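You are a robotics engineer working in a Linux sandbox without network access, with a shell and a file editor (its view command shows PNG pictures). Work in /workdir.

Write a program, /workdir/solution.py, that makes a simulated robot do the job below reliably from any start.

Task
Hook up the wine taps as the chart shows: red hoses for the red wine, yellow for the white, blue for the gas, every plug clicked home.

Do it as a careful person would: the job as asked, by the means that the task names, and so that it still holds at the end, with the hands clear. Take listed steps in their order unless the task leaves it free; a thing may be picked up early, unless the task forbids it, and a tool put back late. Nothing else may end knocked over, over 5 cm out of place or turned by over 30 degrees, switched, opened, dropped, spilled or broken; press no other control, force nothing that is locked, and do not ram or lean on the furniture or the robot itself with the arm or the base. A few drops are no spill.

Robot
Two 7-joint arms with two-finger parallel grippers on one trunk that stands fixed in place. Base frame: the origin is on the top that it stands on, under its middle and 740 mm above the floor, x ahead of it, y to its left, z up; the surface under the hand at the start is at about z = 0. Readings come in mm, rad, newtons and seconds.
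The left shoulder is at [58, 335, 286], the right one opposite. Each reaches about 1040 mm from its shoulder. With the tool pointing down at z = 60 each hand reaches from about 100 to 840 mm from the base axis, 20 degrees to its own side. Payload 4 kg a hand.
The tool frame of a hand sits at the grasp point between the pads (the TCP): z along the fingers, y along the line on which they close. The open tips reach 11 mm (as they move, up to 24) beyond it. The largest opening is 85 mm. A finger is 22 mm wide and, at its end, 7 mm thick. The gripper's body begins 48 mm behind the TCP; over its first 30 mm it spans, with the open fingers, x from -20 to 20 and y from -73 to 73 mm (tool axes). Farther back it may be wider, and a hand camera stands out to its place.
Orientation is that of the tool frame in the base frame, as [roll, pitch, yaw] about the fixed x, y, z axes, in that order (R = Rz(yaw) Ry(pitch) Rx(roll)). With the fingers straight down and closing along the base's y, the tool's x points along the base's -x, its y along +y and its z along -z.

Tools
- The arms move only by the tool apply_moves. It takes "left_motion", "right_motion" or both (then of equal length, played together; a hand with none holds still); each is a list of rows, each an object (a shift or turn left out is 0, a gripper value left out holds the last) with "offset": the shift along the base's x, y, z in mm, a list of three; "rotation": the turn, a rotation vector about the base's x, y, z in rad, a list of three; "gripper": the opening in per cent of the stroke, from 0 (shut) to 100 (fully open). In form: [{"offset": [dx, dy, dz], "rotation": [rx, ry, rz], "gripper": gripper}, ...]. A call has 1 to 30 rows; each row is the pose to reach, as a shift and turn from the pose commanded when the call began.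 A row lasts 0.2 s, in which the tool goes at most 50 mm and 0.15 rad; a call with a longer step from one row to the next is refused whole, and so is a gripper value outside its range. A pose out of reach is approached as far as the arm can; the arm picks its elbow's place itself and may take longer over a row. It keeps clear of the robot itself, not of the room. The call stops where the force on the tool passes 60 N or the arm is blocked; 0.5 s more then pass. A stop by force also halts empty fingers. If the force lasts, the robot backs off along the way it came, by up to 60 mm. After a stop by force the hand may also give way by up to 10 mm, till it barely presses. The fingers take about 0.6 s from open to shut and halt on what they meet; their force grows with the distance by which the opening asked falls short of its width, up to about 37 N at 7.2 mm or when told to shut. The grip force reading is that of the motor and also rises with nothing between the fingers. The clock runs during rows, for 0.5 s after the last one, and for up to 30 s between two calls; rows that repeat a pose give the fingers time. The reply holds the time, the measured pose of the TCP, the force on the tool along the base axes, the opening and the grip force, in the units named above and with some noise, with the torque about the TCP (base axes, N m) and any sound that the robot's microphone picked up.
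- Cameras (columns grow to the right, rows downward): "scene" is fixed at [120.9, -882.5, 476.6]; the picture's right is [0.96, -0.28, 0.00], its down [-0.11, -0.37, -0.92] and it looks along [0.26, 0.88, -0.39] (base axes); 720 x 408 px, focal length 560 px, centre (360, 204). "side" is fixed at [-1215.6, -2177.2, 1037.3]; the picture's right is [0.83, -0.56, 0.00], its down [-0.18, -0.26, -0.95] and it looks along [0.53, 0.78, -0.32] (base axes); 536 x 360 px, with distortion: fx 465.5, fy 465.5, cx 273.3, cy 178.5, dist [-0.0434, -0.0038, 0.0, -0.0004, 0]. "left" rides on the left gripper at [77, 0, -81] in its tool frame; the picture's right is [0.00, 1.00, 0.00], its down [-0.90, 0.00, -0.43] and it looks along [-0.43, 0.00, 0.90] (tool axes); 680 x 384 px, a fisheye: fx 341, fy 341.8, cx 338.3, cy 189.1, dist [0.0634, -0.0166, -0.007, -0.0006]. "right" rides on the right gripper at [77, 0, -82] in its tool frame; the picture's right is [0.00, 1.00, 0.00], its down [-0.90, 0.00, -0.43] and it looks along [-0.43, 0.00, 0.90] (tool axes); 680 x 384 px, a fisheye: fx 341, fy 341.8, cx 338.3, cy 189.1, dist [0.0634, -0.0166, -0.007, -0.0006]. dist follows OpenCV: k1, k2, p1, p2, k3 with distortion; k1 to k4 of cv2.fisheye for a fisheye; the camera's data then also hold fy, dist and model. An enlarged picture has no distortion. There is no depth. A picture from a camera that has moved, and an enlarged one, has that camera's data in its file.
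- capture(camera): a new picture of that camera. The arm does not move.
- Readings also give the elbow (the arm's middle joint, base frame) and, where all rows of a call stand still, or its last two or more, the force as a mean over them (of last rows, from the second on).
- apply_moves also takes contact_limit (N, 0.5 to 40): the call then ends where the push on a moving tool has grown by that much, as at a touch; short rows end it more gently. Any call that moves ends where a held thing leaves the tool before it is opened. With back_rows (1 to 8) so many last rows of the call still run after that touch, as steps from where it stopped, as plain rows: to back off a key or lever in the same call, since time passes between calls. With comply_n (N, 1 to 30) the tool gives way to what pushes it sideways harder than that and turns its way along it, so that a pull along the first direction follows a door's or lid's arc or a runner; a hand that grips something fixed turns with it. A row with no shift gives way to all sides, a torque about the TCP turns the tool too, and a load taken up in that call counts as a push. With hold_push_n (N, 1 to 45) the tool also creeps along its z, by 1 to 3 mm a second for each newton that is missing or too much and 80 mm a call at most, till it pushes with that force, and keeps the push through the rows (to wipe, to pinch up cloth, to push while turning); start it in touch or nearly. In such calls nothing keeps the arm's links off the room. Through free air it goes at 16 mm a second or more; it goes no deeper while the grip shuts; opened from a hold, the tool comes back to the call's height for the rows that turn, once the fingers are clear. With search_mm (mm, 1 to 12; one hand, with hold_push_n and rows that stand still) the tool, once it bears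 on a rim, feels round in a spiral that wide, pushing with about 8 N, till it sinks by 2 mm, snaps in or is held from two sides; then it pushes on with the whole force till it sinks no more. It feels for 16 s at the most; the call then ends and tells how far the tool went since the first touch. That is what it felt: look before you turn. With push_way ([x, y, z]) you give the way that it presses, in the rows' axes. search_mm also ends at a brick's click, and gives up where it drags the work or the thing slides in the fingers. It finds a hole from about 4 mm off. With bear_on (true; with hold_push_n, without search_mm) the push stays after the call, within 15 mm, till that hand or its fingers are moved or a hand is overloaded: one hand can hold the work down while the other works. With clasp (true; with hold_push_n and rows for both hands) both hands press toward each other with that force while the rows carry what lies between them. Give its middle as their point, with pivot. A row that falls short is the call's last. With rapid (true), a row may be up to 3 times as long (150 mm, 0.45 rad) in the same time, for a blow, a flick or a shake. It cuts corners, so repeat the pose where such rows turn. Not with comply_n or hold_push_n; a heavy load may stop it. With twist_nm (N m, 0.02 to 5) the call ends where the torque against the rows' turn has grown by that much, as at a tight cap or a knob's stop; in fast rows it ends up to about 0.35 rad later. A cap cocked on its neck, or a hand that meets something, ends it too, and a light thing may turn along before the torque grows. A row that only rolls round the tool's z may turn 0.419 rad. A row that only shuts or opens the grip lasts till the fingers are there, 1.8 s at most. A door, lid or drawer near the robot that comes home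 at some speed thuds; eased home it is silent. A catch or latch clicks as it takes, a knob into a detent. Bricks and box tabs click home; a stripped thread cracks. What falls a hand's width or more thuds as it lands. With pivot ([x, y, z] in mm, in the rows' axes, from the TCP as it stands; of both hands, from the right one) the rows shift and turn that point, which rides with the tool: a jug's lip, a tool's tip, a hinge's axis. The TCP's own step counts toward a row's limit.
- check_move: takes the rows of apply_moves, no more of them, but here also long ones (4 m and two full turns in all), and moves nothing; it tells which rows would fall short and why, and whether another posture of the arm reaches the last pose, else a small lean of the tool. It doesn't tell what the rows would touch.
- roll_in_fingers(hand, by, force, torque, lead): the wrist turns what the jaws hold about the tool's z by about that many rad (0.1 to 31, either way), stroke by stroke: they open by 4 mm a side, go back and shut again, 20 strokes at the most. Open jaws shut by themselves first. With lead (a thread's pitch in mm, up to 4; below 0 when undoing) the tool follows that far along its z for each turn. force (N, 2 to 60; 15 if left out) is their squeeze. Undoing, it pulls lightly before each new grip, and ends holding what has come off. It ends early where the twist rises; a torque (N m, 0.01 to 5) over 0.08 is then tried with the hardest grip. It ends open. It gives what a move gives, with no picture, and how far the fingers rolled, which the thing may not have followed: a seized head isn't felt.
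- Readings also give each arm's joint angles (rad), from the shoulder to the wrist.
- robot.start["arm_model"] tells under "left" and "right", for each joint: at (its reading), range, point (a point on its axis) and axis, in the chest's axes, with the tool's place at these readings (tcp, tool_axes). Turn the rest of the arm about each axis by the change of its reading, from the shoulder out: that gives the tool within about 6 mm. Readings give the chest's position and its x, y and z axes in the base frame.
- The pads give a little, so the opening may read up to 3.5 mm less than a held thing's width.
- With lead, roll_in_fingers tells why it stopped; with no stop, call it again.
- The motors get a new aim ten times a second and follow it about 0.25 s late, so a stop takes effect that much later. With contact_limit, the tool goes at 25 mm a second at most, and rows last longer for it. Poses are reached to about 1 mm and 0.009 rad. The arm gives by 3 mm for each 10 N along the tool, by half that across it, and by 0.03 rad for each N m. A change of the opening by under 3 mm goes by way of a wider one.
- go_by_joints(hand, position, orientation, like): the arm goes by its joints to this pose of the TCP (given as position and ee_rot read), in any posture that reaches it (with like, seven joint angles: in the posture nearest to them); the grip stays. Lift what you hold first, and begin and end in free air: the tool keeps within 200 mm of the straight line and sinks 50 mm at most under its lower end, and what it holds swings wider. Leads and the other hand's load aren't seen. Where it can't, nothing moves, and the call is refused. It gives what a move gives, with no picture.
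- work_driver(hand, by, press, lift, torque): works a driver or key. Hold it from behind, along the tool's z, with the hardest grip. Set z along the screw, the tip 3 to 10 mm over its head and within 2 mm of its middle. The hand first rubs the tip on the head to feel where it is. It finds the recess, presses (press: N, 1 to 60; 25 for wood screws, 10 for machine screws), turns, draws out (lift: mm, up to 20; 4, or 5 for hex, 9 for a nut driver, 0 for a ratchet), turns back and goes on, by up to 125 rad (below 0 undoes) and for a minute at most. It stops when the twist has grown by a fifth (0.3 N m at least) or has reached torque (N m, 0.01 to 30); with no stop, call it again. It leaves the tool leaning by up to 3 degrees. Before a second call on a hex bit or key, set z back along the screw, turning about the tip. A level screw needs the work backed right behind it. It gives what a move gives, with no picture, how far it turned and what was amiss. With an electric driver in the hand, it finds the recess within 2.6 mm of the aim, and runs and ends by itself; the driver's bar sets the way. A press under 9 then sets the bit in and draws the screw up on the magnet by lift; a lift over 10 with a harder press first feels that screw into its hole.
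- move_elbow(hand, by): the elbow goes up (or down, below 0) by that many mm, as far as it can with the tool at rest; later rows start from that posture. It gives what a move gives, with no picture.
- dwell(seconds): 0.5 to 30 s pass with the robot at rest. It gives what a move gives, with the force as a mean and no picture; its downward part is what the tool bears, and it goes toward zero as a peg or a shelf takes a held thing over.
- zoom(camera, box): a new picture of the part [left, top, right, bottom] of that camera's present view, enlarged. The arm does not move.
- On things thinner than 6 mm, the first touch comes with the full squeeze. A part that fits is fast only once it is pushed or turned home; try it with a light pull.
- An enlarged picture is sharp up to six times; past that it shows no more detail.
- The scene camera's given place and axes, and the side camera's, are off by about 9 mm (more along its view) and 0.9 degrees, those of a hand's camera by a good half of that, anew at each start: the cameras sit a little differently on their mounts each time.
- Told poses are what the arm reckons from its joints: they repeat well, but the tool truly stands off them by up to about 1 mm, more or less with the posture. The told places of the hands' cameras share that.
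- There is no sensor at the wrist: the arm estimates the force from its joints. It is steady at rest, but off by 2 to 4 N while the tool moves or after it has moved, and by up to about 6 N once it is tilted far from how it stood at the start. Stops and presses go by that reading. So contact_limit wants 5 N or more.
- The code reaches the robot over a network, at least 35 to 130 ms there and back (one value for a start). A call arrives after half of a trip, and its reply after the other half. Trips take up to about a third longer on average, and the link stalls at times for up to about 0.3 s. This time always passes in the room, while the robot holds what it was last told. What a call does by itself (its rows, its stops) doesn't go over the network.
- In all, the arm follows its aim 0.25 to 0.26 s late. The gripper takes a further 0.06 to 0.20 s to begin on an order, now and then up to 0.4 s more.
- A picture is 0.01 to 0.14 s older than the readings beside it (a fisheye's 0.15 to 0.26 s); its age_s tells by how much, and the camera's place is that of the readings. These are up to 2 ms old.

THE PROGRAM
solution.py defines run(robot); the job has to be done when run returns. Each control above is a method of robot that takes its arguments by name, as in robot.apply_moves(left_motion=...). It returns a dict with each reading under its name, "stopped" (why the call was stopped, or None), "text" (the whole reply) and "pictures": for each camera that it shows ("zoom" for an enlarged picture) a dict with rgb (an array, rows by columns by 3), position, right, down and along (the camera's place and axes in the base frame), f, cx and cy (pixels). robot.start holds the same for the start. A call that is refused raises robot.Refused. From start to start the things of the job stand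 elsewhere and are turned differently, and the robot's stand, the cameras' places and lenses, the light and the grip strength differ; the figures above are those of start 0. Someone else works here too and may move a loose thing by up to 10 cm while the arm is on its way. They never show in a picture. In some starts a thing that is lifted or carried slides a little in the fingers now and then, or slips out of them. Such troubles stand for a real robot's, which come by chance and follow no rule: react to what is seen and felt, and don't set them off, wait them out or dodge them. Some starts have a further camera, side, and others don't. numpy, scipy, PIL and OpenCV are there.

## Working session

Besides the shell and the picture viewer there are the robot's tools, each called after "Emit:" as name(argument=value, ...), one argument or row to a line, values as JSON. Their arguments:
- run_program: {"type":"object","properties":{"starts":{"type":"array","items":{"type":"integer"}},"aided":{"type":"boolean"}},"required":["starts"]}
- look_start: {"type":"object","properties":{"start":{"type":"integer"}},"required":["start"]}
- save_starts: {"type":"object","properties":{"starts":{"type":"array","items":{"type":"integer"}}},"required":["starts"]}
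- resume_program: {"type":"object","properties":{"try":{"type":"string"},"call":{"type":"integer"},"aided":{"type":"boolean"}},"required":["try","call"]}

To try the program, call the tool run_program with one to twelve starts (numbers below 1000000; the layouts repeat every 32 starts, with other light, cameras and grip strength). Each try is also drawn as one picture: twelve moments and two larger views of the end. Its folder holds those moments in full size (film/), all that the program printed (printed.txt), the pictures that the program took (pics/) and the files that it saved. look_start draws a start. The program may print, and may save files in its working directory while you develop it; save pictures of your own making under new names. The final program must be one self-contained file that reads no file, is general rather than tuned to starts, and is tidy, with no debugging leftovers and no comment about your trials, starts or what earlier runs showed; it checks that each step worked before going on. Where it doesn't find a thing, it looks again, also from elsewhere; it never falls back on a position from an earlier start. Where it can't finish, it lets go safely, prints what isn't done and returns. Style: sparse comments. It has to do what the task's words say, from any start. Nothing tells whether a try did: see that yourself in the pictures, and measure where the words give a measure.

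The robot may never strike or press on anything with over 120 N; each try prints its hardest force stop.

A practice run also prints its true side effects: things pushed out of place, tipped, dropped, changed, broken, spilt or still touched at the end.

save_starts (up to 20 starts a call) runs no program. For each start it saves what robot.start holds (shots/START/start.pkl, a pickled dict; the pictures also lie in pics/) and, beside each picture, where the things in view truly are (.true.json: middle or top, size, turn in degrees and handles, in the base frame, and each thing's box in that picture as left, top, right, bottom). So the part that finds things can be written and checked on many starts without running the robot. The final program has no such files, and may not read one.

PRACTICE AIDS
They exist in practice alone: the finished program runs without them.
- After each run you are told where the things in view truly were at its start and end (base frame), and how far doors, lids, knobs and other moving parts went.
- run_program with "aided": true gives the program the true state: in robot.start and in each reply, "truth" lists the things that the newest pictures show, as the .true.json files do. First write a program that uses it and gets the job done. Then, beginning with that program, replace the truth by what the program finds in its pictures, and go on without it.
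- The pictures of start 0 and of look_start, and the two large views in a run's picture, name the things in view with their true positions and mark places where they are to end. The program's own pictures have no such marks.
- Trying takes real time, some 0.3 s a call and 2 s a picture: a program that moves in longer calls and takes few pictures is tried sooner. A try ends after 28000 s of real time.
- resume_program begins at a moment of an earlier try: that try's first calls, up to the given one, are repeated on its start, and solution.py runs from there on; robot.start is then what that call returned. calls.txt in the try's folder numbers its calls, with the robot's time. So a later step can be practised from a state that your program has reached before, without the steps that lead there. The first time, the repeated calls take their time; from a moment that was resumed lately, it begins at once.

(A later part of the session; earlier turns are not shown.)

View /workdir/tmp/lay0.png

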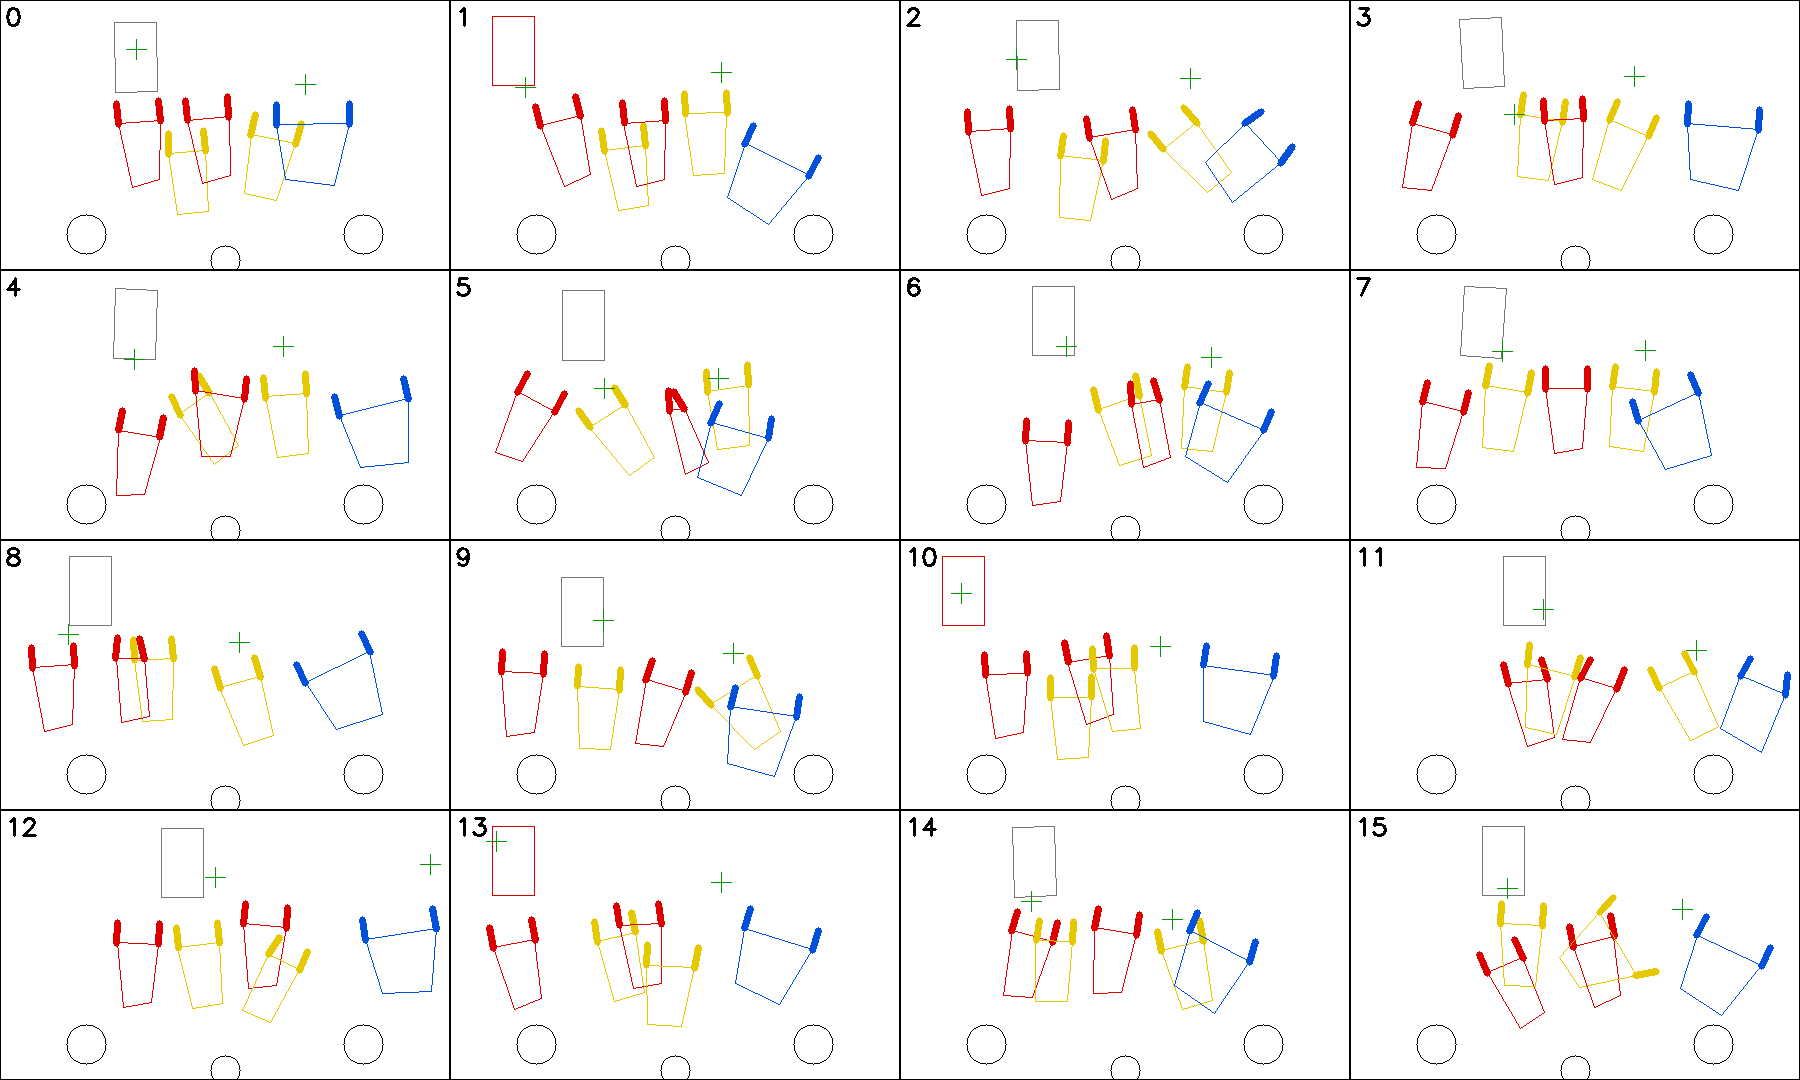

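View /workdir/tmp/lay1.png

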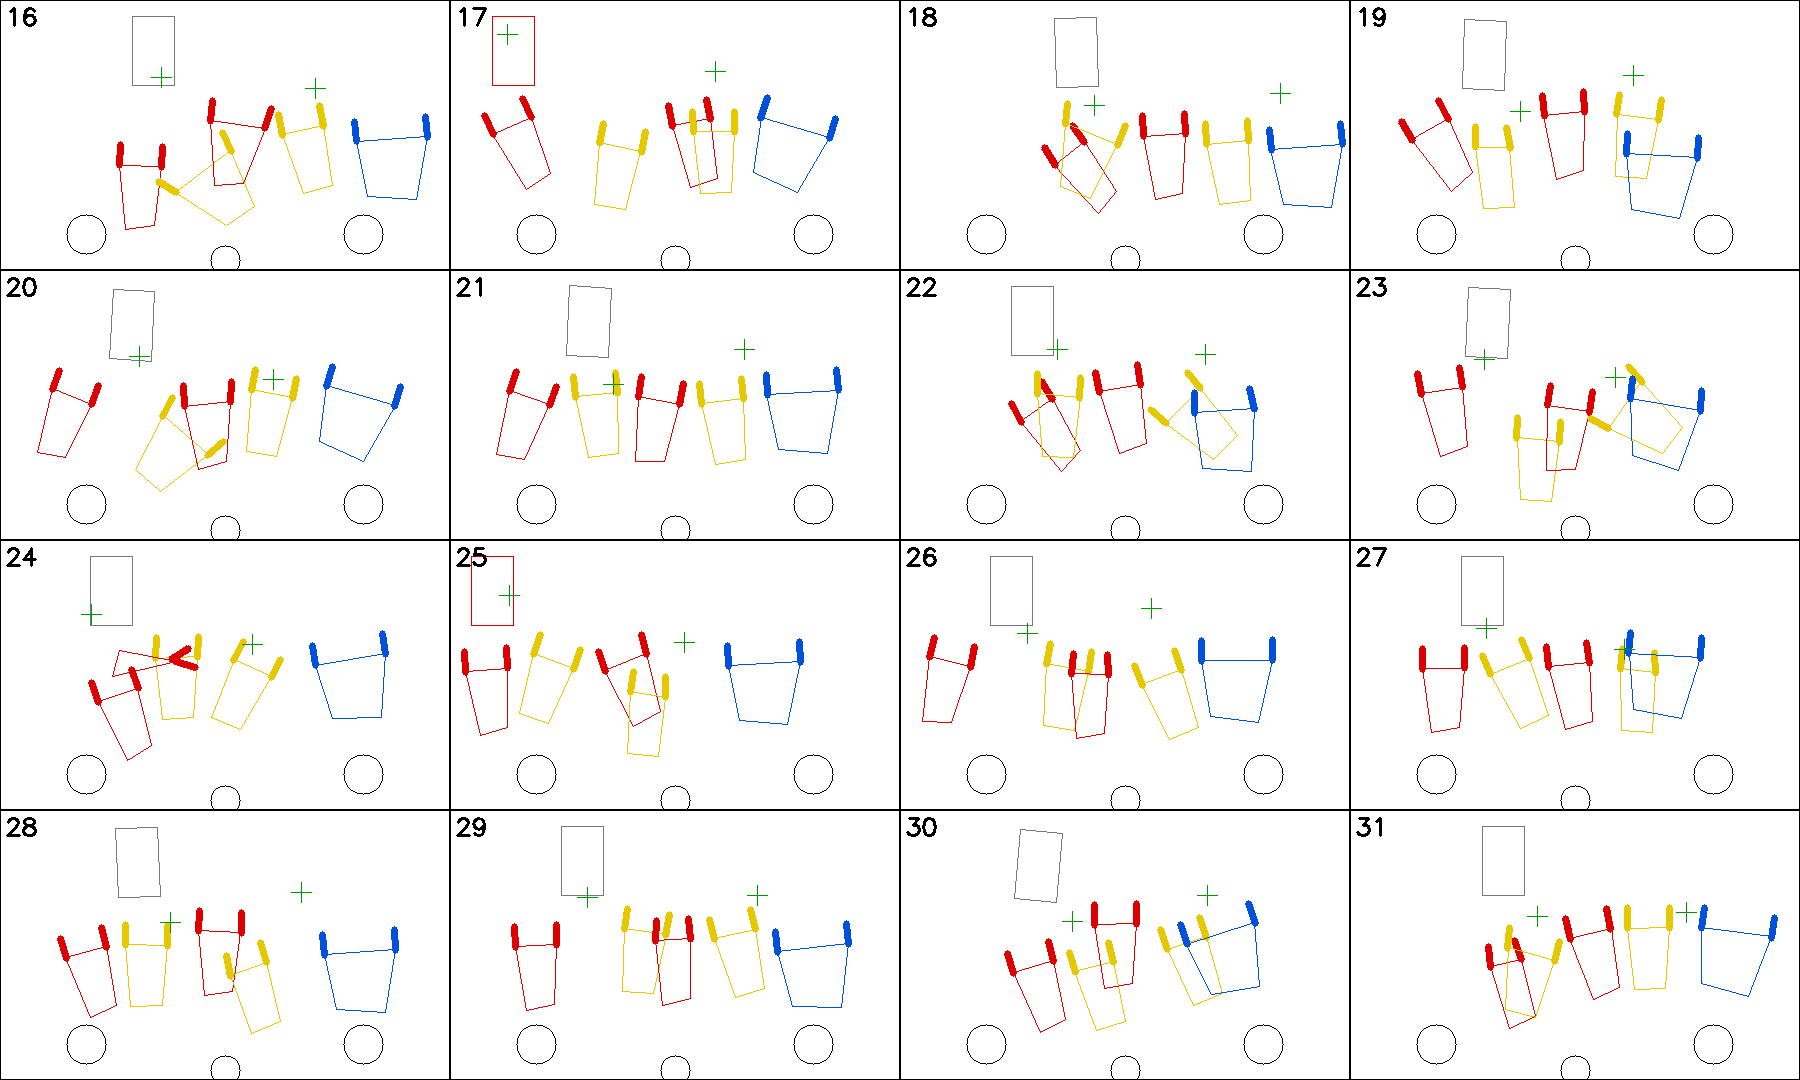

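```bash
cd /workdir; cat > lib0.py <<'E'
import numpy as np, cv2, pickle, time
from scipy.spatial.transform import Rotation as Rot

DOWN = np.diag([-1.0, 1.0, -1.0])
def tool(yaw=0.0, tilt=0.0, roll=0.0):
    return (Rot.from_euler('z', yaw, degrees=True) * Rot.from_euler('x', roll, degrees=True) * Rot.from_euler('y', -tilt, degrees=True)).as_matrix() @ DOWN

class Rig:
    def __init__(s, robot):
        s.r = robot; s.last = robot.start; s.n = 0; s.log = []
    def pose(s, h):
        return np.array(s.last[h + '_position'], float), Rot.from_euler('xyz', s.last[h + '_ee_rot']).as_matrix()
    def rows(s, h, p, R, step=40, turn=0.13, grip=None):
        p0, R0 = s.pose(h)
        d = np.array(p, float) - p0; w = Rot.from_matrix(R @ R0.T).as_rotvec()
        n = max(1, int(np.ceil(max(np.linalg.norm(d) / step, np.linalg.norm(w) / turn))))
        rows = [dict(offset=(d * k / n).tolist(), rotation=(w * k / n).tolist()) for k in range(1, n + 1)]
        if grip is not None:
            for r in rows: r['gripper'] = grip
        return rows
    def move(s, h, p, R, step=40, grip=None, quiet=False, **kw):
        rows = s.rows(h, p, R, step, grip=grip)
        s.last = s.r.apply_moves(**{h + '_motion': rows}, **kw)
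        s.say(h, 'move', p)
        return s.last
    def say(s, h, what, p=None):
        L = s.last
        print(what, h, None if p is None else np.round(p, 1), '->', L[h + '_position'], L[h + '_ee_rot'], 'F', L[h + '_contact_force'], 'w', L[h + '_grip_width'], L[h + '_grasp_force'], 'q', L[h + '_joint angles'], 'stop', L['stopped'], 't', L['clock'], {k: v for k, v in L.items() if 'sound' in k})
    def grip(s, h, g, n=1):
        s.last = s.r.apply_moves(**{h + '_motion': [dict(gripper=g)] * n}); s.say(h, 'grip'); return s.last
    def keep(s, name, rep):
        pickle.dump(rep, open(name + '.pkl', 'wb'))
E
cat > exp1.py <<'E'
def run(robot):
    g = Rig(robot)
    print([m for m in dir(robot) if not m.startswith('_')])
    r = g.move('right', [330, -60, 300], tool(0, 0))
    print(r.keys(), r['text'], list(r['pictures']))
    r = g.move('left', [380, 330, 400], tool(0, 0))
    r = g.move('right', [330, -20, 250], tool(0, -20))
    c = robot.capture(camera='right'); print(c.keys(), c['text']); g.keep('top', c)
    r = g.move('right', [300, 0, 120], tool(0, 25))
    c = robot.capture(camera='right'); g.keep('a', c)
    z = robot.zoom(camera='right', box=[240, 60, 440, 180]); print(z['text'], {k: (v if k != 'rgb' else v.shape) for k, v in z['pictures']['zoom'].items()}); g.keep('az', z)
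    r = g.move('right', [300, -100, 120], tool(0, 25))
    c = robot.capture(camera='right'); g.keep('b', c)
    r = g.move('right', [300, 150, 120], tool(0, 25))
    c = robot.capture(camera='right'); g.keep('c', c)
    r = g.move('right', [350, -123, 80], tool(0, 0))
    c = robot.capture(camera='right'); g.keep('d', c)
    z = robot.zoom(camera='right', box=[260, 100, 420, 260]); print(z['text'], {k: (v if k != 'rgb' else v.shape) for k, v in z['pictures']['zoom'].items()}); g.keep('dz', z)
    for p, R in (([330, -330, 30], tool(0, 20)), ([375, -330, 60], tool(0, 20)), ([375, -330, 60], tool(0, 20, 30)), ([375, -330, 60], tool(0, 20, -30)), ([330, -330, 30], tool(0, 0)), ([390, 330, 60], tool(0, 20)), ([220, 0, 30], tool(0, 20))):
        c = robot.check_move(right_motion=g.rows('right', p, R, 4000, 4)); print(p, c)
E
cat lib0.py exp1.py > solution.py
```

```text
(no output)
```

Emit:
run_program(
  starts=[0],
  aided=true,
)

```text
start 0: the program ran to its end; ended at 14 s after 21 calls; force stops 0; side effects: none; picture: runs/004_start0/film.png
truly, at the start (base frame, mm): red hose middle [240.0, 197.0, 4.0]; red plug middle [348.0, 256.0, 9.0], turned -85.0 degrees; red plug middle [355.0, 156.0, 9.0], turned -85.0 degrees; yellow hose middle [168.0, 84.0, 6.0]; yellow plug middle [277.0, 135.0, 9.0], turned -89.0 degrees; yellow plug middle [283.0, 48.0, 9.0], turned -85.0 degrees; red hose middle [249.0, 31.0, 4.0]; red plug middle [356.0, 92.0, 9.0], turned -84.0 degrees; red plug middle [365.0, -7.0, 9.0], turned -85.0 degrees; yellow hose middle [202.0, -95.0, 6.0]; yellow plug middle [321.0, -67.0, 9.0], turned -102.0 degrees; yellow plug middle [300.0, -175.0, 9.0], turned -106.0 degrees; blue hose middle [230.0, -211.0, 4.0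]; blue plug middle [345.0, -123.0, 9.0], turned -90.0 degrees; blue plug middle [348.0, -296.0, 9.0], turned -89.0 degrees; white wine box middle [483.0, 211.0, 110.0], turned -89.0 degrees
truly, at the end (base frame, mm): red hose middle [240.0, 197.0, 4.0]; red plug middle [348.0, 256.0, 9.0], turned -85.0 degrees; red plug middle [355.0, 156.0, 9.0], turned -85.0 degrees; yellow hose middle [168.0, 84.0, 6.0]; yellow plug middle [277.0, 135.0, 9.0], turned -89.0 degrees; yellow plug middle [283.0, 48.0, 9.0], turned -85.0 degrees; red hose middle [249.0, 31.0, 4.0]; red plug middle [356.0, 92.0, 9.0], turned -84.0 degrees; red plug middle [365.0, -7.0, 9.0], turned -85.0 degrees; yellow hose middle [202.0, -95.0, 6.0]; yellow plug middle [321.0, -67.0, 9.0], turned -102.0 degrees; yellow plug middle [300.0, -175.0, 9.0], turned -106.0 degrees; blue hose middle [230.0, -211.0, 4.0]; blue plug middle [345.0, -123.0, 9.0], turned -90.0 degrees; blue plug middle [348.0, -296.0, 9.0], turned -89.0 degrees; red wine box middle [497.0, 335.0, 110.0], turned -90.0 degrees
 'foot_top_z': [0.0, 220.0]}], 'pictures': {}}
[220, 0, 30] {'stopped': None, 'text': 'every row is in reach', 'every row is in reach': '', 'truth': [{'name': 'red hose', 'centre': [240.0, 197.0, 4.0], 'corners': [[333.0, 154.0, 8.0], [325.0, 254.0, 8.0], [173.0, 221.0, 3.0], [191.0, 155.0, 3.0]], 'top_z': 8.0}, {'name': 'red plug', 'centre': [348.0, 256.0, 9.0], 'size': [17.0, 17.0, 50.0], 'yaw': -85.0, 'tilt': 90, 'foot_top_z': [0.0, 17.0]}, {'name': 'red plug', 'centre': [355.0, 156.0, 9.0], 'size': [17.0, 17.0, 50.0], 'yaw': -85.0, 'tilt': 90, 'foot_top_z': [0.0, 17.0]}, {'name': 'yellow hose', 'centre': [168.0, 84.0, 6.0], 'corners': [[260.0, 46.0, 10.0], [254.0, 134.0, 8.0], [108.0, 114.0, 3.0], [116.0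, 40.0, 8.0]], 'top_z': 10.0}, {'name': 'yellow plug', 'centre': [277.0, 135.0, 9.0], 'size': [17.0, 17.0, 50.0], 'yaw': -89.0, 'tilt': 90, 'foot_top_z': [0.0, 17.0]}, {'name': 'yellow plug', 'centre': [283.0, 48.0, 9.0], 'size': [17.0, 17.0, 50.0], 'yaw': -85.0, 'tilt': 87, 'foot_top_z': [-2.0, 20.0]}, {'name': 'red hose', 'centre': [249.0, 31.0, 4.0], 'corners': [[342.0, -10.0, 8.0], [333.0, 90.0, 8.0], [182.0, 54.0, 3.0], [201.0, -12.0, 3.0]], 'top_z': 8.0}, {'name': 'red plug', 'centre': [356.0, 92.0, 9.0], 'size': [17.0, 17.0, 50.0], 'yaw': -84.0, 'tilt': 90, 'foot_top_z': [0.0, 17.0]}, {'name': 'red plug', 'centre': [365.0, -7.0, 9.0], 'size': [17.0, 17.0, 50.0], 'yaw': -85.0, 'tilt': 90, 'foot_top_z': [0.0, 17.0]}, {'name': 'yellow hose', 'centre': [202.0, -95.0, 6.0], 'corners': [[299.0, -62.0, 8.0], [158.0, -46.0, 3.0], [141.0, -123.0, 9.0], [278.0, -168.0, 10.0]], 'top_z': 10.0}, {'name': 'yellow plug', 'centre': [321.0, -67.0, 9.0], 'size': [17.0, 17.0, 50.0], 'yaw': -102.0, 'tilt': 90, 'foot_top_z': [0.0, 17.0]}, {'name': 'yellow plug', 'centre': [300.0, -175.0, 9.0], 'size': [17.0, 17.0, 50.0], 'yaw': -106.0, 'tilt': 87, 'foot_top_z': [-2.0, 19.0]}, {'name': 'blue hose', 'centre': [230.0, -211.0, 4.0], 'corners': [[325.0, -296.0, 8.0], [322.0, -123.0, 8.0], [191.0, -145.0, 3.0], [177.0, -261.0, 3.0]], 'top_z': 8.0}, {'name': 'blue plug', 'centre': [345.0, -123.0, 9.0], 'size': [17.0, 17.0, 50.0], 'yaw': -90.0, 'tilt': 90, 'foot_top_z': [0.0, 17.0]}, {'name': 'blue plug', 'centre': [348.0, -296.0, 9.0], 'size': [17.0, 17.0, 50.0], 'yaw': -89.0, 'tilt': 90, 'foot_top_z': [0.0, 17.0]}, {'name': 'red wine box', 'centre': [497.0, 335.0, 110.0], 'size': [100.0, 165.0, 220.0], 'yaw': -90.0, 'tilt': 0, 'foot_top_z': [0.0, 220.0]}], 'pictures': {}}
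```

```bash
cd /workdir; ls runs/004_start0 runs/004_start0/pics; cut -c1-420 runs/004_start0/printed.txt | sed "s/'truth.*//" | grep -v '^\(left\|right\|chest\)'
```

```text
runs/004_start0:
a.pkl
az.pkl
b.pkl
c.pkl
calls.txt
d.pkl
dz.pkl
film
film.png
pics
printed.txt
solution.py
top.pkl

runs/004_start0/pics:
000_left.json
000_left.png
000_right.json
000_right.png
000_scene.json
000_scene.png
000_side.json
000_side.png
004_right.json
004_right.png
007_right.json
007_right.png
008_zoom.json
008_zoom.png
010_right.json
010_right.png
012_right.json
012_right.png
015_right.json
015_right.png
016_zoom.json
016_zoom.png
['Refused', 'start']
move right [330 -60 300] -> [329.8, -60.3, 300.3] [-3.138, 0.004, 3.14] F [1.2, -1.5, 0.3] w 85.3 0.0 q [0.033, 0.34, -1.018, 1.644, 0.3, 1.326, 2.042] stop None t 1.4 {}
dict_keys(['stopped', 'text', 'clock', 'left_position', 'left_ee_rot', 'left_contact_force', 'left_ft_torque', 'left_grip_width', 'left_grasp_force', 'left_joint angles', 'left_elbow', 'right_position', 'right_ee_rot', 'right_contact_force', 'right_ft_torque', 'right_grip_width', 'right_grasp_force', 'right_joint angles', 'right_elbow', "right joints allow a turn about the tool's z of", 'chest position', 'chest axes'
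move left [380 330 400] -> [379.9, 329.6, 399.7] [-3.141, 0.005, -3.14] F [-0.1, -1.5, 0.4] w 85.3 0.0 q [-1.079, 0.082, -1.155, 1.527, 0.075, 1.576, 3.067] stop None t 3.4 {}
move right [330 -20 250] -> [330.4, -20.1, 248.5] [3.142, -0.353, -3.14] F [1.2, 1.1, 0.0] w 85.3 0.1 q [0.147, 0.677, -0.963, 1.447, 0.239, 1.466, 2.053] stop None t 4.8 {}
dict_keys(['stopped', 'text', 'taken', 
move right [300   0 120] -> [300.1, 0.7, 121.6] [-3.138, 0.434, 3.138] F [1.2, -2.5, 1.2] w 85.3 0.0 q [0.972, 0.475, -0.368, 2.115, 0.988, 0.723, 1.031] stop None t 7.1 {}
3.19 times; it has an f, cx and cy of its own {'position': array([196.9,   0.2, 162.2]), 'right': array([ 0.0058,  1.    , -0.0031]), 'down': array([ 0.6371, -0.0014,  0.7708]), 'along': array([ 0.7708, -0.0064, -0.6371]), 'f': 1086.4, 'cx': 333.8, 'cy': 573.5, 'age_s': 0.247, 'rgb': (680, 680, 3)}
move right [ 300 -100  120] -> [299.7, -100.3, 120.3] [3.137, 0.44, -3.14] F [0.4, -2.2, 0.4] w 85.3 0.0 q [0.878, 0.321, -0.3, 2.414, 1.182, 0.536, 0.913] stop None t 8.5 {}
move right [300 150 120] -> [300.0, 150.4, 118.9] [-3.138, 0.437, -3.14] F [0.2, -2.7, 0.9] w 85.3 0.0 q [1.084, 0.724, -0.422, 1.634, 0.899, 0.974, 1.162] stop None t 10.8 {}
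move right [ 350 -123   80] -> [350.0, -124.2, 81.0] [3.14, 0.004, -3.138] F [2.1, -0.3, 1.3] w 85.3 0.0 q [0.129, 0.585, -0.672, 2.108, 0.611, 0.644, 1.922] stop None t 13.2 {}
4.11 times; it has an f, cx and cy of its own {'position': array([ 273.8, -125.4,  161.1]), 'right': array([-0.0011,  1.    ,  0.001 ]), 'down': array([9.010e-01, 6.000e-04, 4.336e-01]), 'along': array([ 0.4336,  0.0014, -0.9011]), 'f': 1401.5, 'cx': 332.3, 'cy': 379.6, 'age_s': 0.244, 'rgb': (680, 680, 3)}
[330, -330, 30] {'stopped': None, 'text': 'right hand would fall short: row 1 (row 1: joint 4 at its end (1 is at the shoulder); short by 84.0 mm and 0.14 rad; no clear posture reaches the last pose from here; it does with the tool turned by [-0.175, 0.192, -0.07] rad about the base axes)', 'right hand would fall short': 'row 1 (row 1: joint 4 at its end (1 is at the shoulder); short by 84.0 mm and 0.14 rad; no clear
[375, -330, 60] {'stopped': None, 'text': 'right hand would fall short: row 1 (row 1: joint 4 at its end (1 is at the shoulder); short by 21.0 mm and 0.035 rad; no clear posture reaches the last pose from here; it does with the tool turned by [-0.244, 0.0, -0.087] rad about the base axes)', 'right hand would fall short': 'row 1 (row 1: joint 4 at its end (1 is at the shoulder); short by 21.0 mm and 0.035 rad; no clea
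[375, -330, 60] {'stopped': None, 'text': 'every row is in reach', 'every row is in reach': '', 
[375, -330, 60] {'stopped': None, 'text': 'every row is in reach', 'every row is in reach': '', 
[330, -330, 30] {'stopped': None, 'text': 'every row is in reach', 'every row is in reach': '', 
[390, 330, 60] {'stopped': None, 'text': 'every row is in reach', 'every row is in reach': '', 
[220, 0, 30] {'stopped': None, 'text': 'every row is in reach', 'every row is in reach': '', 
```

```bash
cd /workdir; python3 -c "
import cv2,numpy as np
d='runs/004_start0/pics/'
r=lambda n:cv2.imread(d+n+'.png')
a=np.vstack([np.hstack([r('004_right'),r('007_right')]),np.hstack([r('010_right'),r('012_right')])])
cv2.imwrite('tmp/v.png',a)
cv2.imwrite('tmp/v2.png',np.hstack([r('008_zoom'),r('016_zoom')]))
"; head -c 1500 runs/004_start0/calls.txt; sed -n 3,25p runs/004_start0/printed.txt | cut -c1-200 | tail -22
```

```text
1 1.4 s apply_moves
2 3.4 s apply_moves
3 4.8 s apply_moves
4 4.9 s capture
5 7.1 s apply_moves
6 7.2 s capture
7 7.3 s zoom
8 8.5 s apply_moves
9 8.6 s capture
10 10.8 s apply_moves
11 11.0 s capture
12 13.2 s apply_moves
13 13.3 s capture
14 13.4 s zoom
15 13.5 s check_move
16 13.7 s check_move
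17 13.8 s check_move
18 13.9 s check_move
19 14.0 s check_move
20 14.1 s check_move
21 14.3 s check_move
left_position: [501.1, 211.5, 282.7]
left_ee_rot: [-3.142, 0.001, -3.14]
left_contact_force: [0.5, -0.5, -0.2]
left_ft_torque: [0.03, 0.05, -0.04]
left_grip_width: 85.3
left_grasp_force: 0.0
left_joint angles: [-0.304, 0.527, -0.922, 1.45, 0.422, 1.37, 2.506]
left_elbow: [255.9, 400.0, 652.0]
right_position: [329.8, -60.3, 300.3]
right_ee_rot: [-3.138, 0.004, 3.14]
right_contact_force: [1.2, -1.5, 0.3]
right_ft_torque: [0.21, 0.24, -0.1]
right_grip_width: 85.3
right_grasp_force: 0.0
right_joint angles: [0.033, 0.34, -1.018, 1.644, 0.3, 1.326, 2.042]
right_elbow: [194.9, -334.0, 684.2]
right joints allow a turn about the tool's z of: [5.411, -1.745]
chest position: [-0.0, -0.0, 285.7]
chest axes: [[1.0, 0.0, 0.0], [0.0, 1.0, 0.0], [0.0, 0.0, 1.0]] []
move left [380 330 400] -> [379.9, 329.6, 399.7] [-3.141, 0.005, -3.14] F [-0.1, -1.5, 0.4] w 85.3 0.0 q [-1.079, 0.082, -1.155, 1.527, 0.075, 1.576, 3.067] stop None t 3.4 {}
move right [330 -20 250] -> [330.4, -20.1, 248.5] [3.142, -0.353, -3.14] F [1.2, 1.1, 0.0] w 85.3 0.1 q [0.147, 0.677, -0.963, 1.447, 0.239, 1.466, 2.053] stop None t 4.8 {}
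dict_keys(['stopped', 'text', 'taken', 'truth', 'pictures']) taken
```

View /workdir/tmp/v.png

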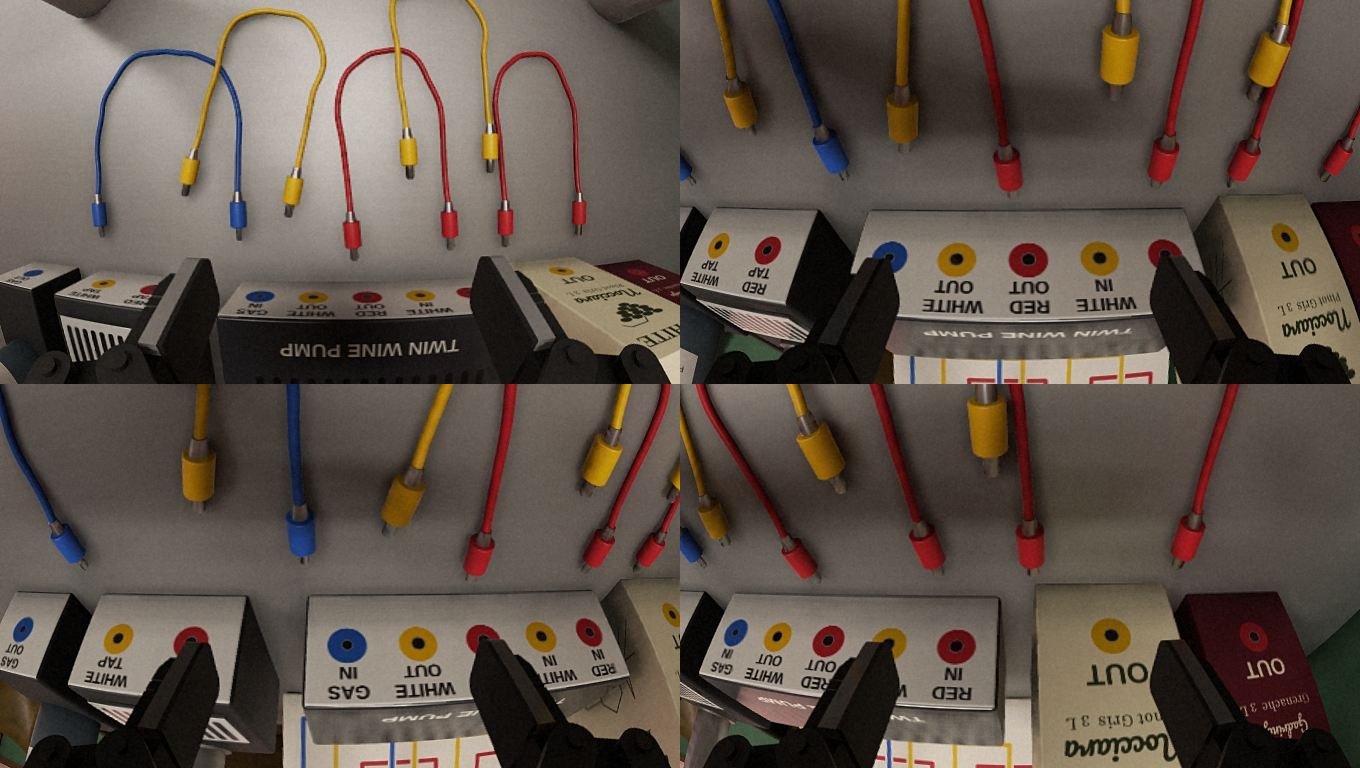

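View /workdir/tmp/v2.png

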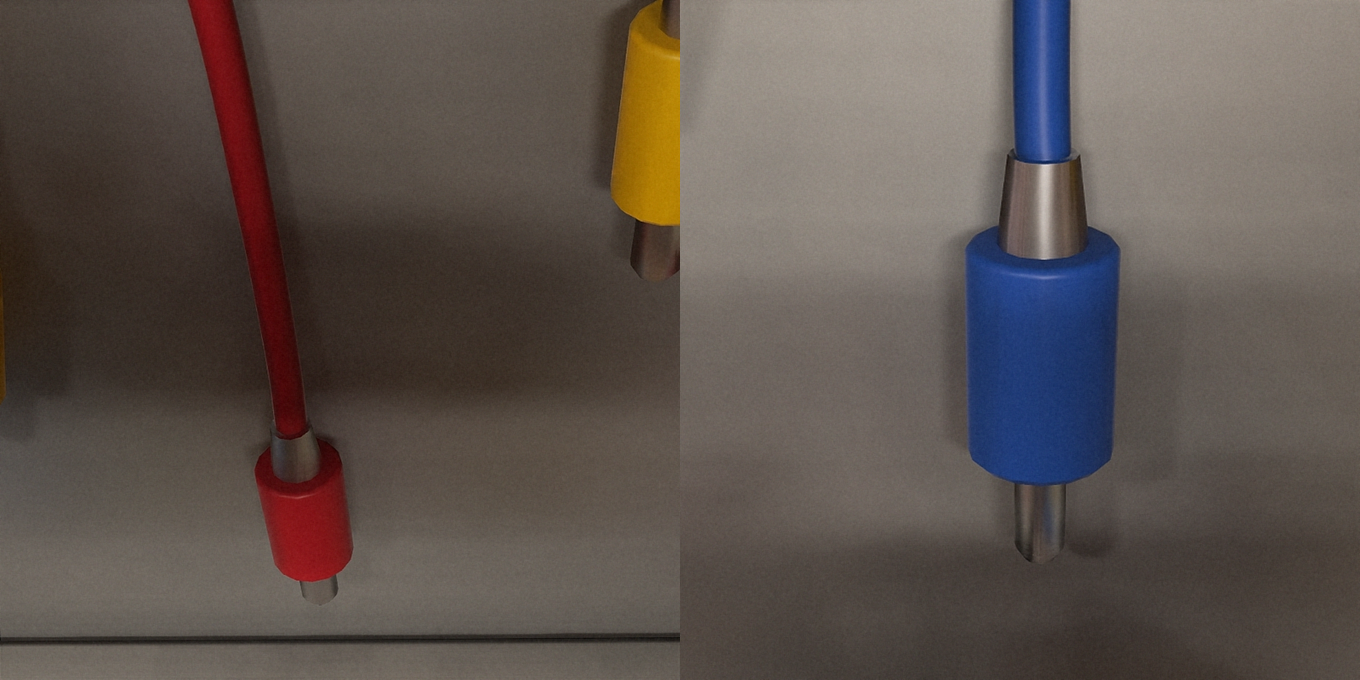

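```bash
cd /workdir; cat > cam.py <<'E'
import numpy as np, cv2
from scipy.spatial.transform import Rotation as Rot

class View:
    def __init__(self, pic, fix=None):
        self.pic = pic
        self.rgb = np.asarray(pic['rgb'])
        self.f = np.array([pic['f'], pic.get('fy', pic['f'])], float)
        self.c = np.array([pic['cx'], pic['cy']], float)
        self.k = np.array(pic['dist'], float) if pic.get('model') == 'fisheye' else None
        self.p0 = np.array(pic['position'], float)
        self.R0 = np.column_stack([pic['right'], pic['down'], pic['along']]).astype(float)
        self.mount(np.zeros(6) if fix is None else fix)
    def mount(self, fix):
        self.p = self.p0 + self.R0 @ fix[:3]
        self.R = self.R0 @ Rot.from_rotvec(fix[3:6]).as_matrix()
    def bend(self, t):
        t2 = t * t; k = self.k
        return t * (1 + t2 * (k[0] + t2 * (k[1] + t2 * (k[2] + t2 * k[3]))))
    def project(self, P):
        q = (np.asarray(P, float) - self.p) @ self.R
        if self.k is None:
            xy = q[..., :2] / np.maximum(q[..., 2:], 1e-3)
        else:
            r = np.maximum(np.hypot(q[..., 0], q[..., 1]), 1e-9)
            t = np.arctan2(r, q[..., 2])
            xy = q[..., :2] * (np.where(t < 1.25, self.bend(t), 9) / r)[..., None]
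        return xy * self.f + self.c - OFF
    def ray(self, uv):
        xy = (np.asarray(uv, float) + OFF - self.c) / self.f
        if self.k is not None:
            rd = np.maximum(np.hypot(xy[..., 0], xy[..., 1]), 1e-9)
            ts = np.linspace(0, 1.25, 2000)
            xy = xy * (np.tan(np.interp(rd, self.bend(ts), ts)) / rd)[..., None]
        d = np.concatenate([xy, np.ones_like(xy[..., :1])], -1) @ self.R.T
        return d / np.linalg.norm(d, axis=-1, keepdims=True)
    def hit(self, uv, axis, level):
        d = self.ray(uv)
        return self.p + d * ((level - self.p[axis]) / d[..., axis])[..., None]
    def sample(self, P):
        uv = self.project(P).astype(np.float32)
        return cv2.remap(self.rgb, uv[..., 0], uv[..., 1], cv2.INTER_LINEAR)
OFF = 0.5
E
cat > tmp/geo.py <<'E'
import sys; sys.path.insert(0,'.')
from cam import *
import pickle
from scipy.optimize import least_squares
d='runs/004_start0/'
V={n:View(list(pickle.load(open(d+n+'.pkl','rb'))['pictures'].values())[0]) for n in ['top','a','b','c','d','az','dz']}
ims=[]
for n in 'abc':
    y,z=np.meshgrid(np.arange(400,-400,-.5),np.arange(100,-10,-.5))
    ims.append(V[n].sample(np.dstack([np.full_like(y,405),y,z])))
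x,y=np.meshgrid(np.arange(305,385,.1),np.arange(-143,-103,.1))
pl=V['dz'].sample(np.dstack([x,y,np.full_like(x,8.5)]))
for k in range(0,800,50): cv2.line(pl,(k,0),(k,20 if k%100 else 40),(0,255,0),1)
x,y=np.meshgrid(np.arange(325,405,.1),np.arange(-27,13,.1))
p2=V['az'].sample(np.dstack([x,y,np.full_like(x,8.5)]))
ims.append(np.hstack([pl,p2]))
cv2.imwrite('tmp/v.png',np.vstack(ims)[:,:,::-1])
E
python3 tmp/geo.py
```

```text
(no output)
```

View /workdir/tmp/v.png

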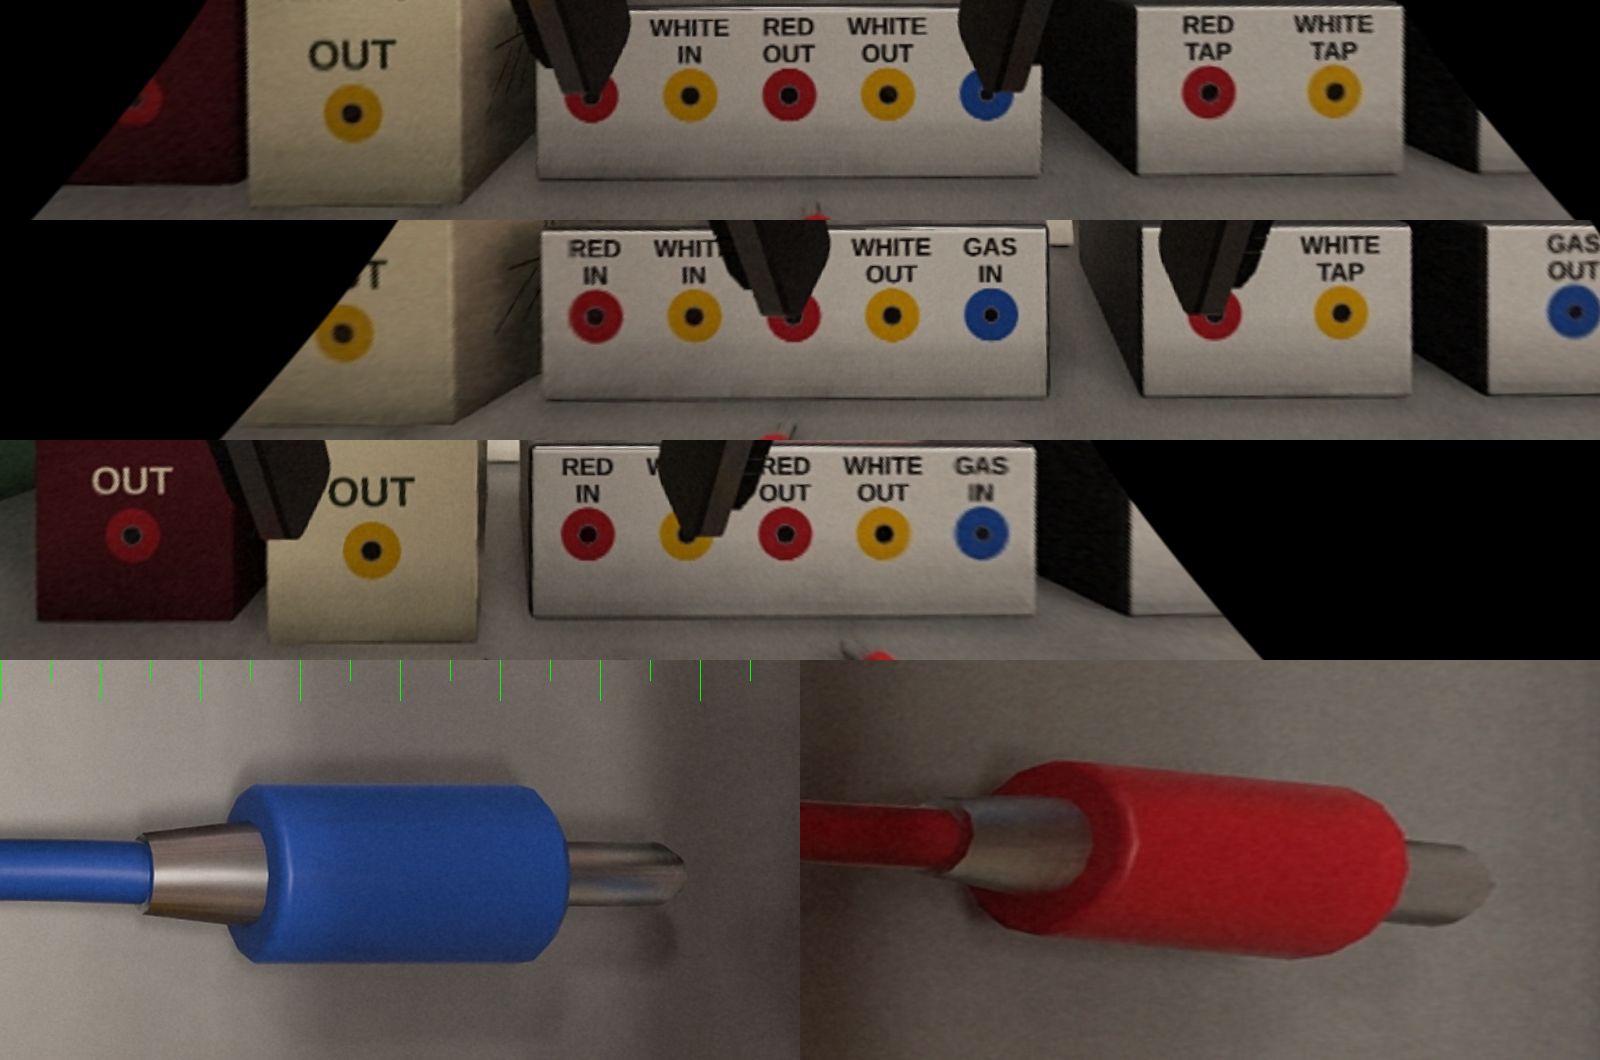

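```bash
cd /workdir; cat > kin.py <<'E'
import numpy as np
from scipy.spatial.transform import Rotation as Rot
SIDE = {'left': 1, 'right': -1}
UPPER, FORE, WRIST = 420.8, 314.3, 309.5
def rz(a):
    c, s = np.cos(a), np.sin(a); return np.array([[c, -s, 0], [s, c, 0], [0, 0, 1]])
def ry(a):
    c, s = np.cos(a), np.sin(a); return np.array([[c, 0, s], [0, 1, 0], [-s, 0, c]])
def posture(hand, p, R):
    """Joint angles with the elbow straight up."""
    s = SIDE[hand]
    w = p - WRIST * R[:, 2] - [60, 330 * s, 285.7]
    flat = np.hypot(w[0], w[1]); far = np.linalg.norm(w)
    az = np.arctan2(w[1], w[0]) - s * np.arcsin(min(1, 24.2 / max(flat, 25)))
    flat = np.sqrt(max(flat**2 - 24.2**2, 1)); far = np.hypot(flat, w[2])
    bend = np.arccos(np.clip((far**2 - UPPER**2 - FORE**2) / (2 * UPPER * FORE), -1, 1))
    lift = np.arctan2(flat, w[2]) - np.arctan2(FORE * np.sin(bend), UPPER + FORE * np.cos(bend))
    M = (rz(az) @ ry(lift + bend)).T @ R
    q5 = np.arctan2(M[1, 2], M[0, 2]); q6 = np.arccos(np.clip(M[2, 2], -1, 1)); q7 = np.arctan2(M[2, 1], -M[2, 0])
    q7 = (q7 + 2 * np.pi) % (2 * np.pi) - np.pi
    return np.array([-s * az, lift, 0, bend, -s * q5, q6, -s * q7])
def fk(model, q):
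    R = np.eye(3); t = np.zeros(3); pts = []
    for a0, a, P, A in zip(model['at'], q, model['point'], model['axis']):
        P = np.array(P); pts.append(R @ P + t)
        r = Rot.from_rotvec(np.array(A) / np.linalg.norm(A) * (a - a0)).as_matrix()
        t = R @ (P - r @ P) + t; R = R @ r
    return R @ model['tcp'] + t + [0, 0, 285.7], R @ np.array(model['tool_axes']).T, np.array(pts) + [0, 0, 285.7]
if __name__ == '__main__':
    import pickle
    from lib0 import tool
    np.set_printoptions(precision=2, suppress=True)
    m = pickle.load(open('shots/0/start.pkl', 'rb'))['arm_model']
    for h in SIDE:
        print(h, fk(m[h], np.zeros(7)))
        for p, R in (([330, 0, 30], tool(0, 20)), ([350, 200, 30], tool(20, 0)), ([350, -200, 60], tool(-20, 15, 10))):
            q = posture(h, np.array(p, float), R); P, RR, _ = fk(m[h], q)
            print(h, q, P - p, Rot.from_matrix(RR @ R.T).as_rotvec())
E
python3 kin.py
```

```text
left (array([  59.83,  328.7 , 1330.37]), array([[-1.,  0., -0.],
       [-0., -1.,  0.],
       [-0.,  0.,  1.]]), array([[  60.  ,  330.  ,  157.4 ],
       [  60.  ,  335.35,  285.7 ],
       [  59.92,  341.74,  496.12],
       [  59.9 ,  335.34,  706.5 ],
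       [  59.91,  329.05,  914.96],
       [  59.82,  328.82, 1020.87],
       [  59.81,  328.7 , 1188.37]]))
left [ 1.17  0.67  0.    2.13 -1.01  0.38 -1.01] [-203.46  -85.38    0.14] [ 0.   -0.   -2.35]
left [ 0.5   0.57  0.    2.28 -0.    0.29 -2.29] [-12.1  -22.47   0.01] [ 0.   -0.   -1.69]
left [ 1.27  0.91  0.    1.3  -0.39  0.94 -2.01] [-206.02  -64.32    0.22] [-0.12  0.38 -1.82]
right (array([  59.79, -328.77, 1330.41]), array([[-1., -0., -0.],
       [ 0., -1., -0.],
       [-0., -0.,  1.]]), array([[  60.  , -330.  ,  157.4 ],
       [  59.96, -335.39,  285.7 ],
       [  59.97, -341.71,  496.16],
       [  59.88, -335.36,  706.55],
       [  59.91, -328.97,  914.99],
       [  59.92, -328.84, 1020.91],
       [  59.83, -328.69, 1188.31]]))
right [ 1.17  0.67  0.    2.13 -1.01  0.38 -1.01] [-203.52   85.22    0.08] [-0.   -0.    2.35]
right [ 1.11  0.97  0.    1.22  0.    0.95 -2.38] [-22.82  11.37   0.03] [ 0.   -0.    1.52]
right [ 0.61  0.44  0.    2.56 -2.49  0.19  0.33] [-55.62  79.27   0.01] [-0.33 -0.23  1.9 ]
```

```bash
cd /workdir; python3 - <<'E'
import re
s=open('kin.py').read()
a=s.index('def posture'); b=s.index('def fk')
s=s[:a]+'''def posture(hand, p, R):
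    """Joint angles with the elbow straight up."""
    s = SIDE[hand]
    w = p - WRIST * R[:, 2] - [60, 330 * s, 285.7]
    az = np.arctan2(w[1], w[0])
    bend = np.arccos(np.clip((w @ w - UPPER**2 - FORE**2) / (2 * UPPER * FORE), -1, 1))
    lift = np.arctan2(np.hypot(w[0], w[1]), w[2]) - np.arctan2(FORE * np.sin(bend), UPPER + FORE * np.cos(bend))
    M = (rz(az) @ ry(lift + bend)).T @ R
    q5, q6, q7 = np.arctan2(M[1, 2], M[0, 2]), np.arccos(np.clip(M[2, 2], -1, 1)), np.arctan2(-M[2, 1], M[2, 0])
    return np.array([-s * az, lift, 0, bend, s * q5, q6, s * q7])
'''+s[b:]
s=s.replace("print(h, fk(m[h], np.zeros(7)))","pass")
open('kin.py','w').write(s)
E
python3 kin.py
cat > exp2.py <<'E'
def joints(g, h, p, R):
    q = posture(h, np.array(p, float), R)
    try:
        g.last = g.r.go_by_joints(hand=h, position=list(map(float, p)), orientation=Rot.from_matrix(R).as_euler('xyz').tolist(), like=q.tolist())
        g.say(h, 'joints %s' % np.round(q, 2), p)
    except g.r.Refused as e:
        print('REFUSED', h, p, q, e)
def shot(g, h, name):
    g.last = g.r.dwell(seconds=0.5)
    c = g.r.capture(camera=h)
    pickle.dump(dict(pic=c['pictures'][h], pose=g.pose(h), truth=c.get('truth')), open('%s_%s.pkl' % (h, name), 'wb'))
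def run(robot):
    g = Rig(robot)
    for h, s in SIDE.items():
        p, R = g.pose(h)
        g.move(h, [320, p[1], max(p[2], 340)], tool())
    for h, s in SIDE.items():
        joints(g, h, [260, 230 * s, 380], tool())
    for h, s in SIDE.items():
        g.move(h, [260, 400 * s, 450], tool(60 * s))
    for h, s in SIDE.items():
        joints(g, h, [330, 200 * s, 260], tool(0, -20))
        shot(g, h, 'top')
        for k, (p, R) in enumerate((([320, 200 * s, 200], tool(0, 20)), ([310, 20 * s, 160], tool(0, 25)), ([320, 30 * s, 130], tool(-30 * s, 20)), ([320, -60 * s, 130], tool(30 * s, 20)), ([370, 0, 130], tool(0, 0)), ([310, 0, 140], tool(0, 20, 25)), ([310, 0, 140], tool(0, 20, -25)), ([300, 0, 110], tool(0, 40)))):
            g.move(h, p, R)
            shot(g, h, 'c%d' % k)
        g.move(h, [300, 100 * s, 300], tool())
        g.move(h, [260, 400 * s, 450], tool(60 * s))
E
cat lib0.py <(sed '/^if __name__/,$d' kin.py) exp2.py > solution.py
```

```text
left [1.11 0.67 0.   2.12 1.04 0.36 1.05] [-1.09 -0.3  -0.05] [-0. -0. -0.]
left [0.42 0.57 0.   2.28 0.   0.29 2.37] [-0.41 -1.16  0.01] [-0. -0. -0.]
left [1.23 0.92 0.   1.3  0.39 0.93 2.05] [-1.14 -0.45  0.02] [-0. -0. -0.]
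right [1.11 0.67 0.   2.12 1.04 0.36 1.05] [-1.16  0.4  -0.07] [ 0. -0. -0.]
right [ 1.07  0.97  0.    1.22 -0.    0.95  2.42] [-1.09  0.76  0.03] [ 0. -0. -0.]
right [ 0.5   0.44  0.    2.56  2.66  0.18 -0.38] [-0.58  0.67 -0.  ] [ 0. -0. -0.]
```

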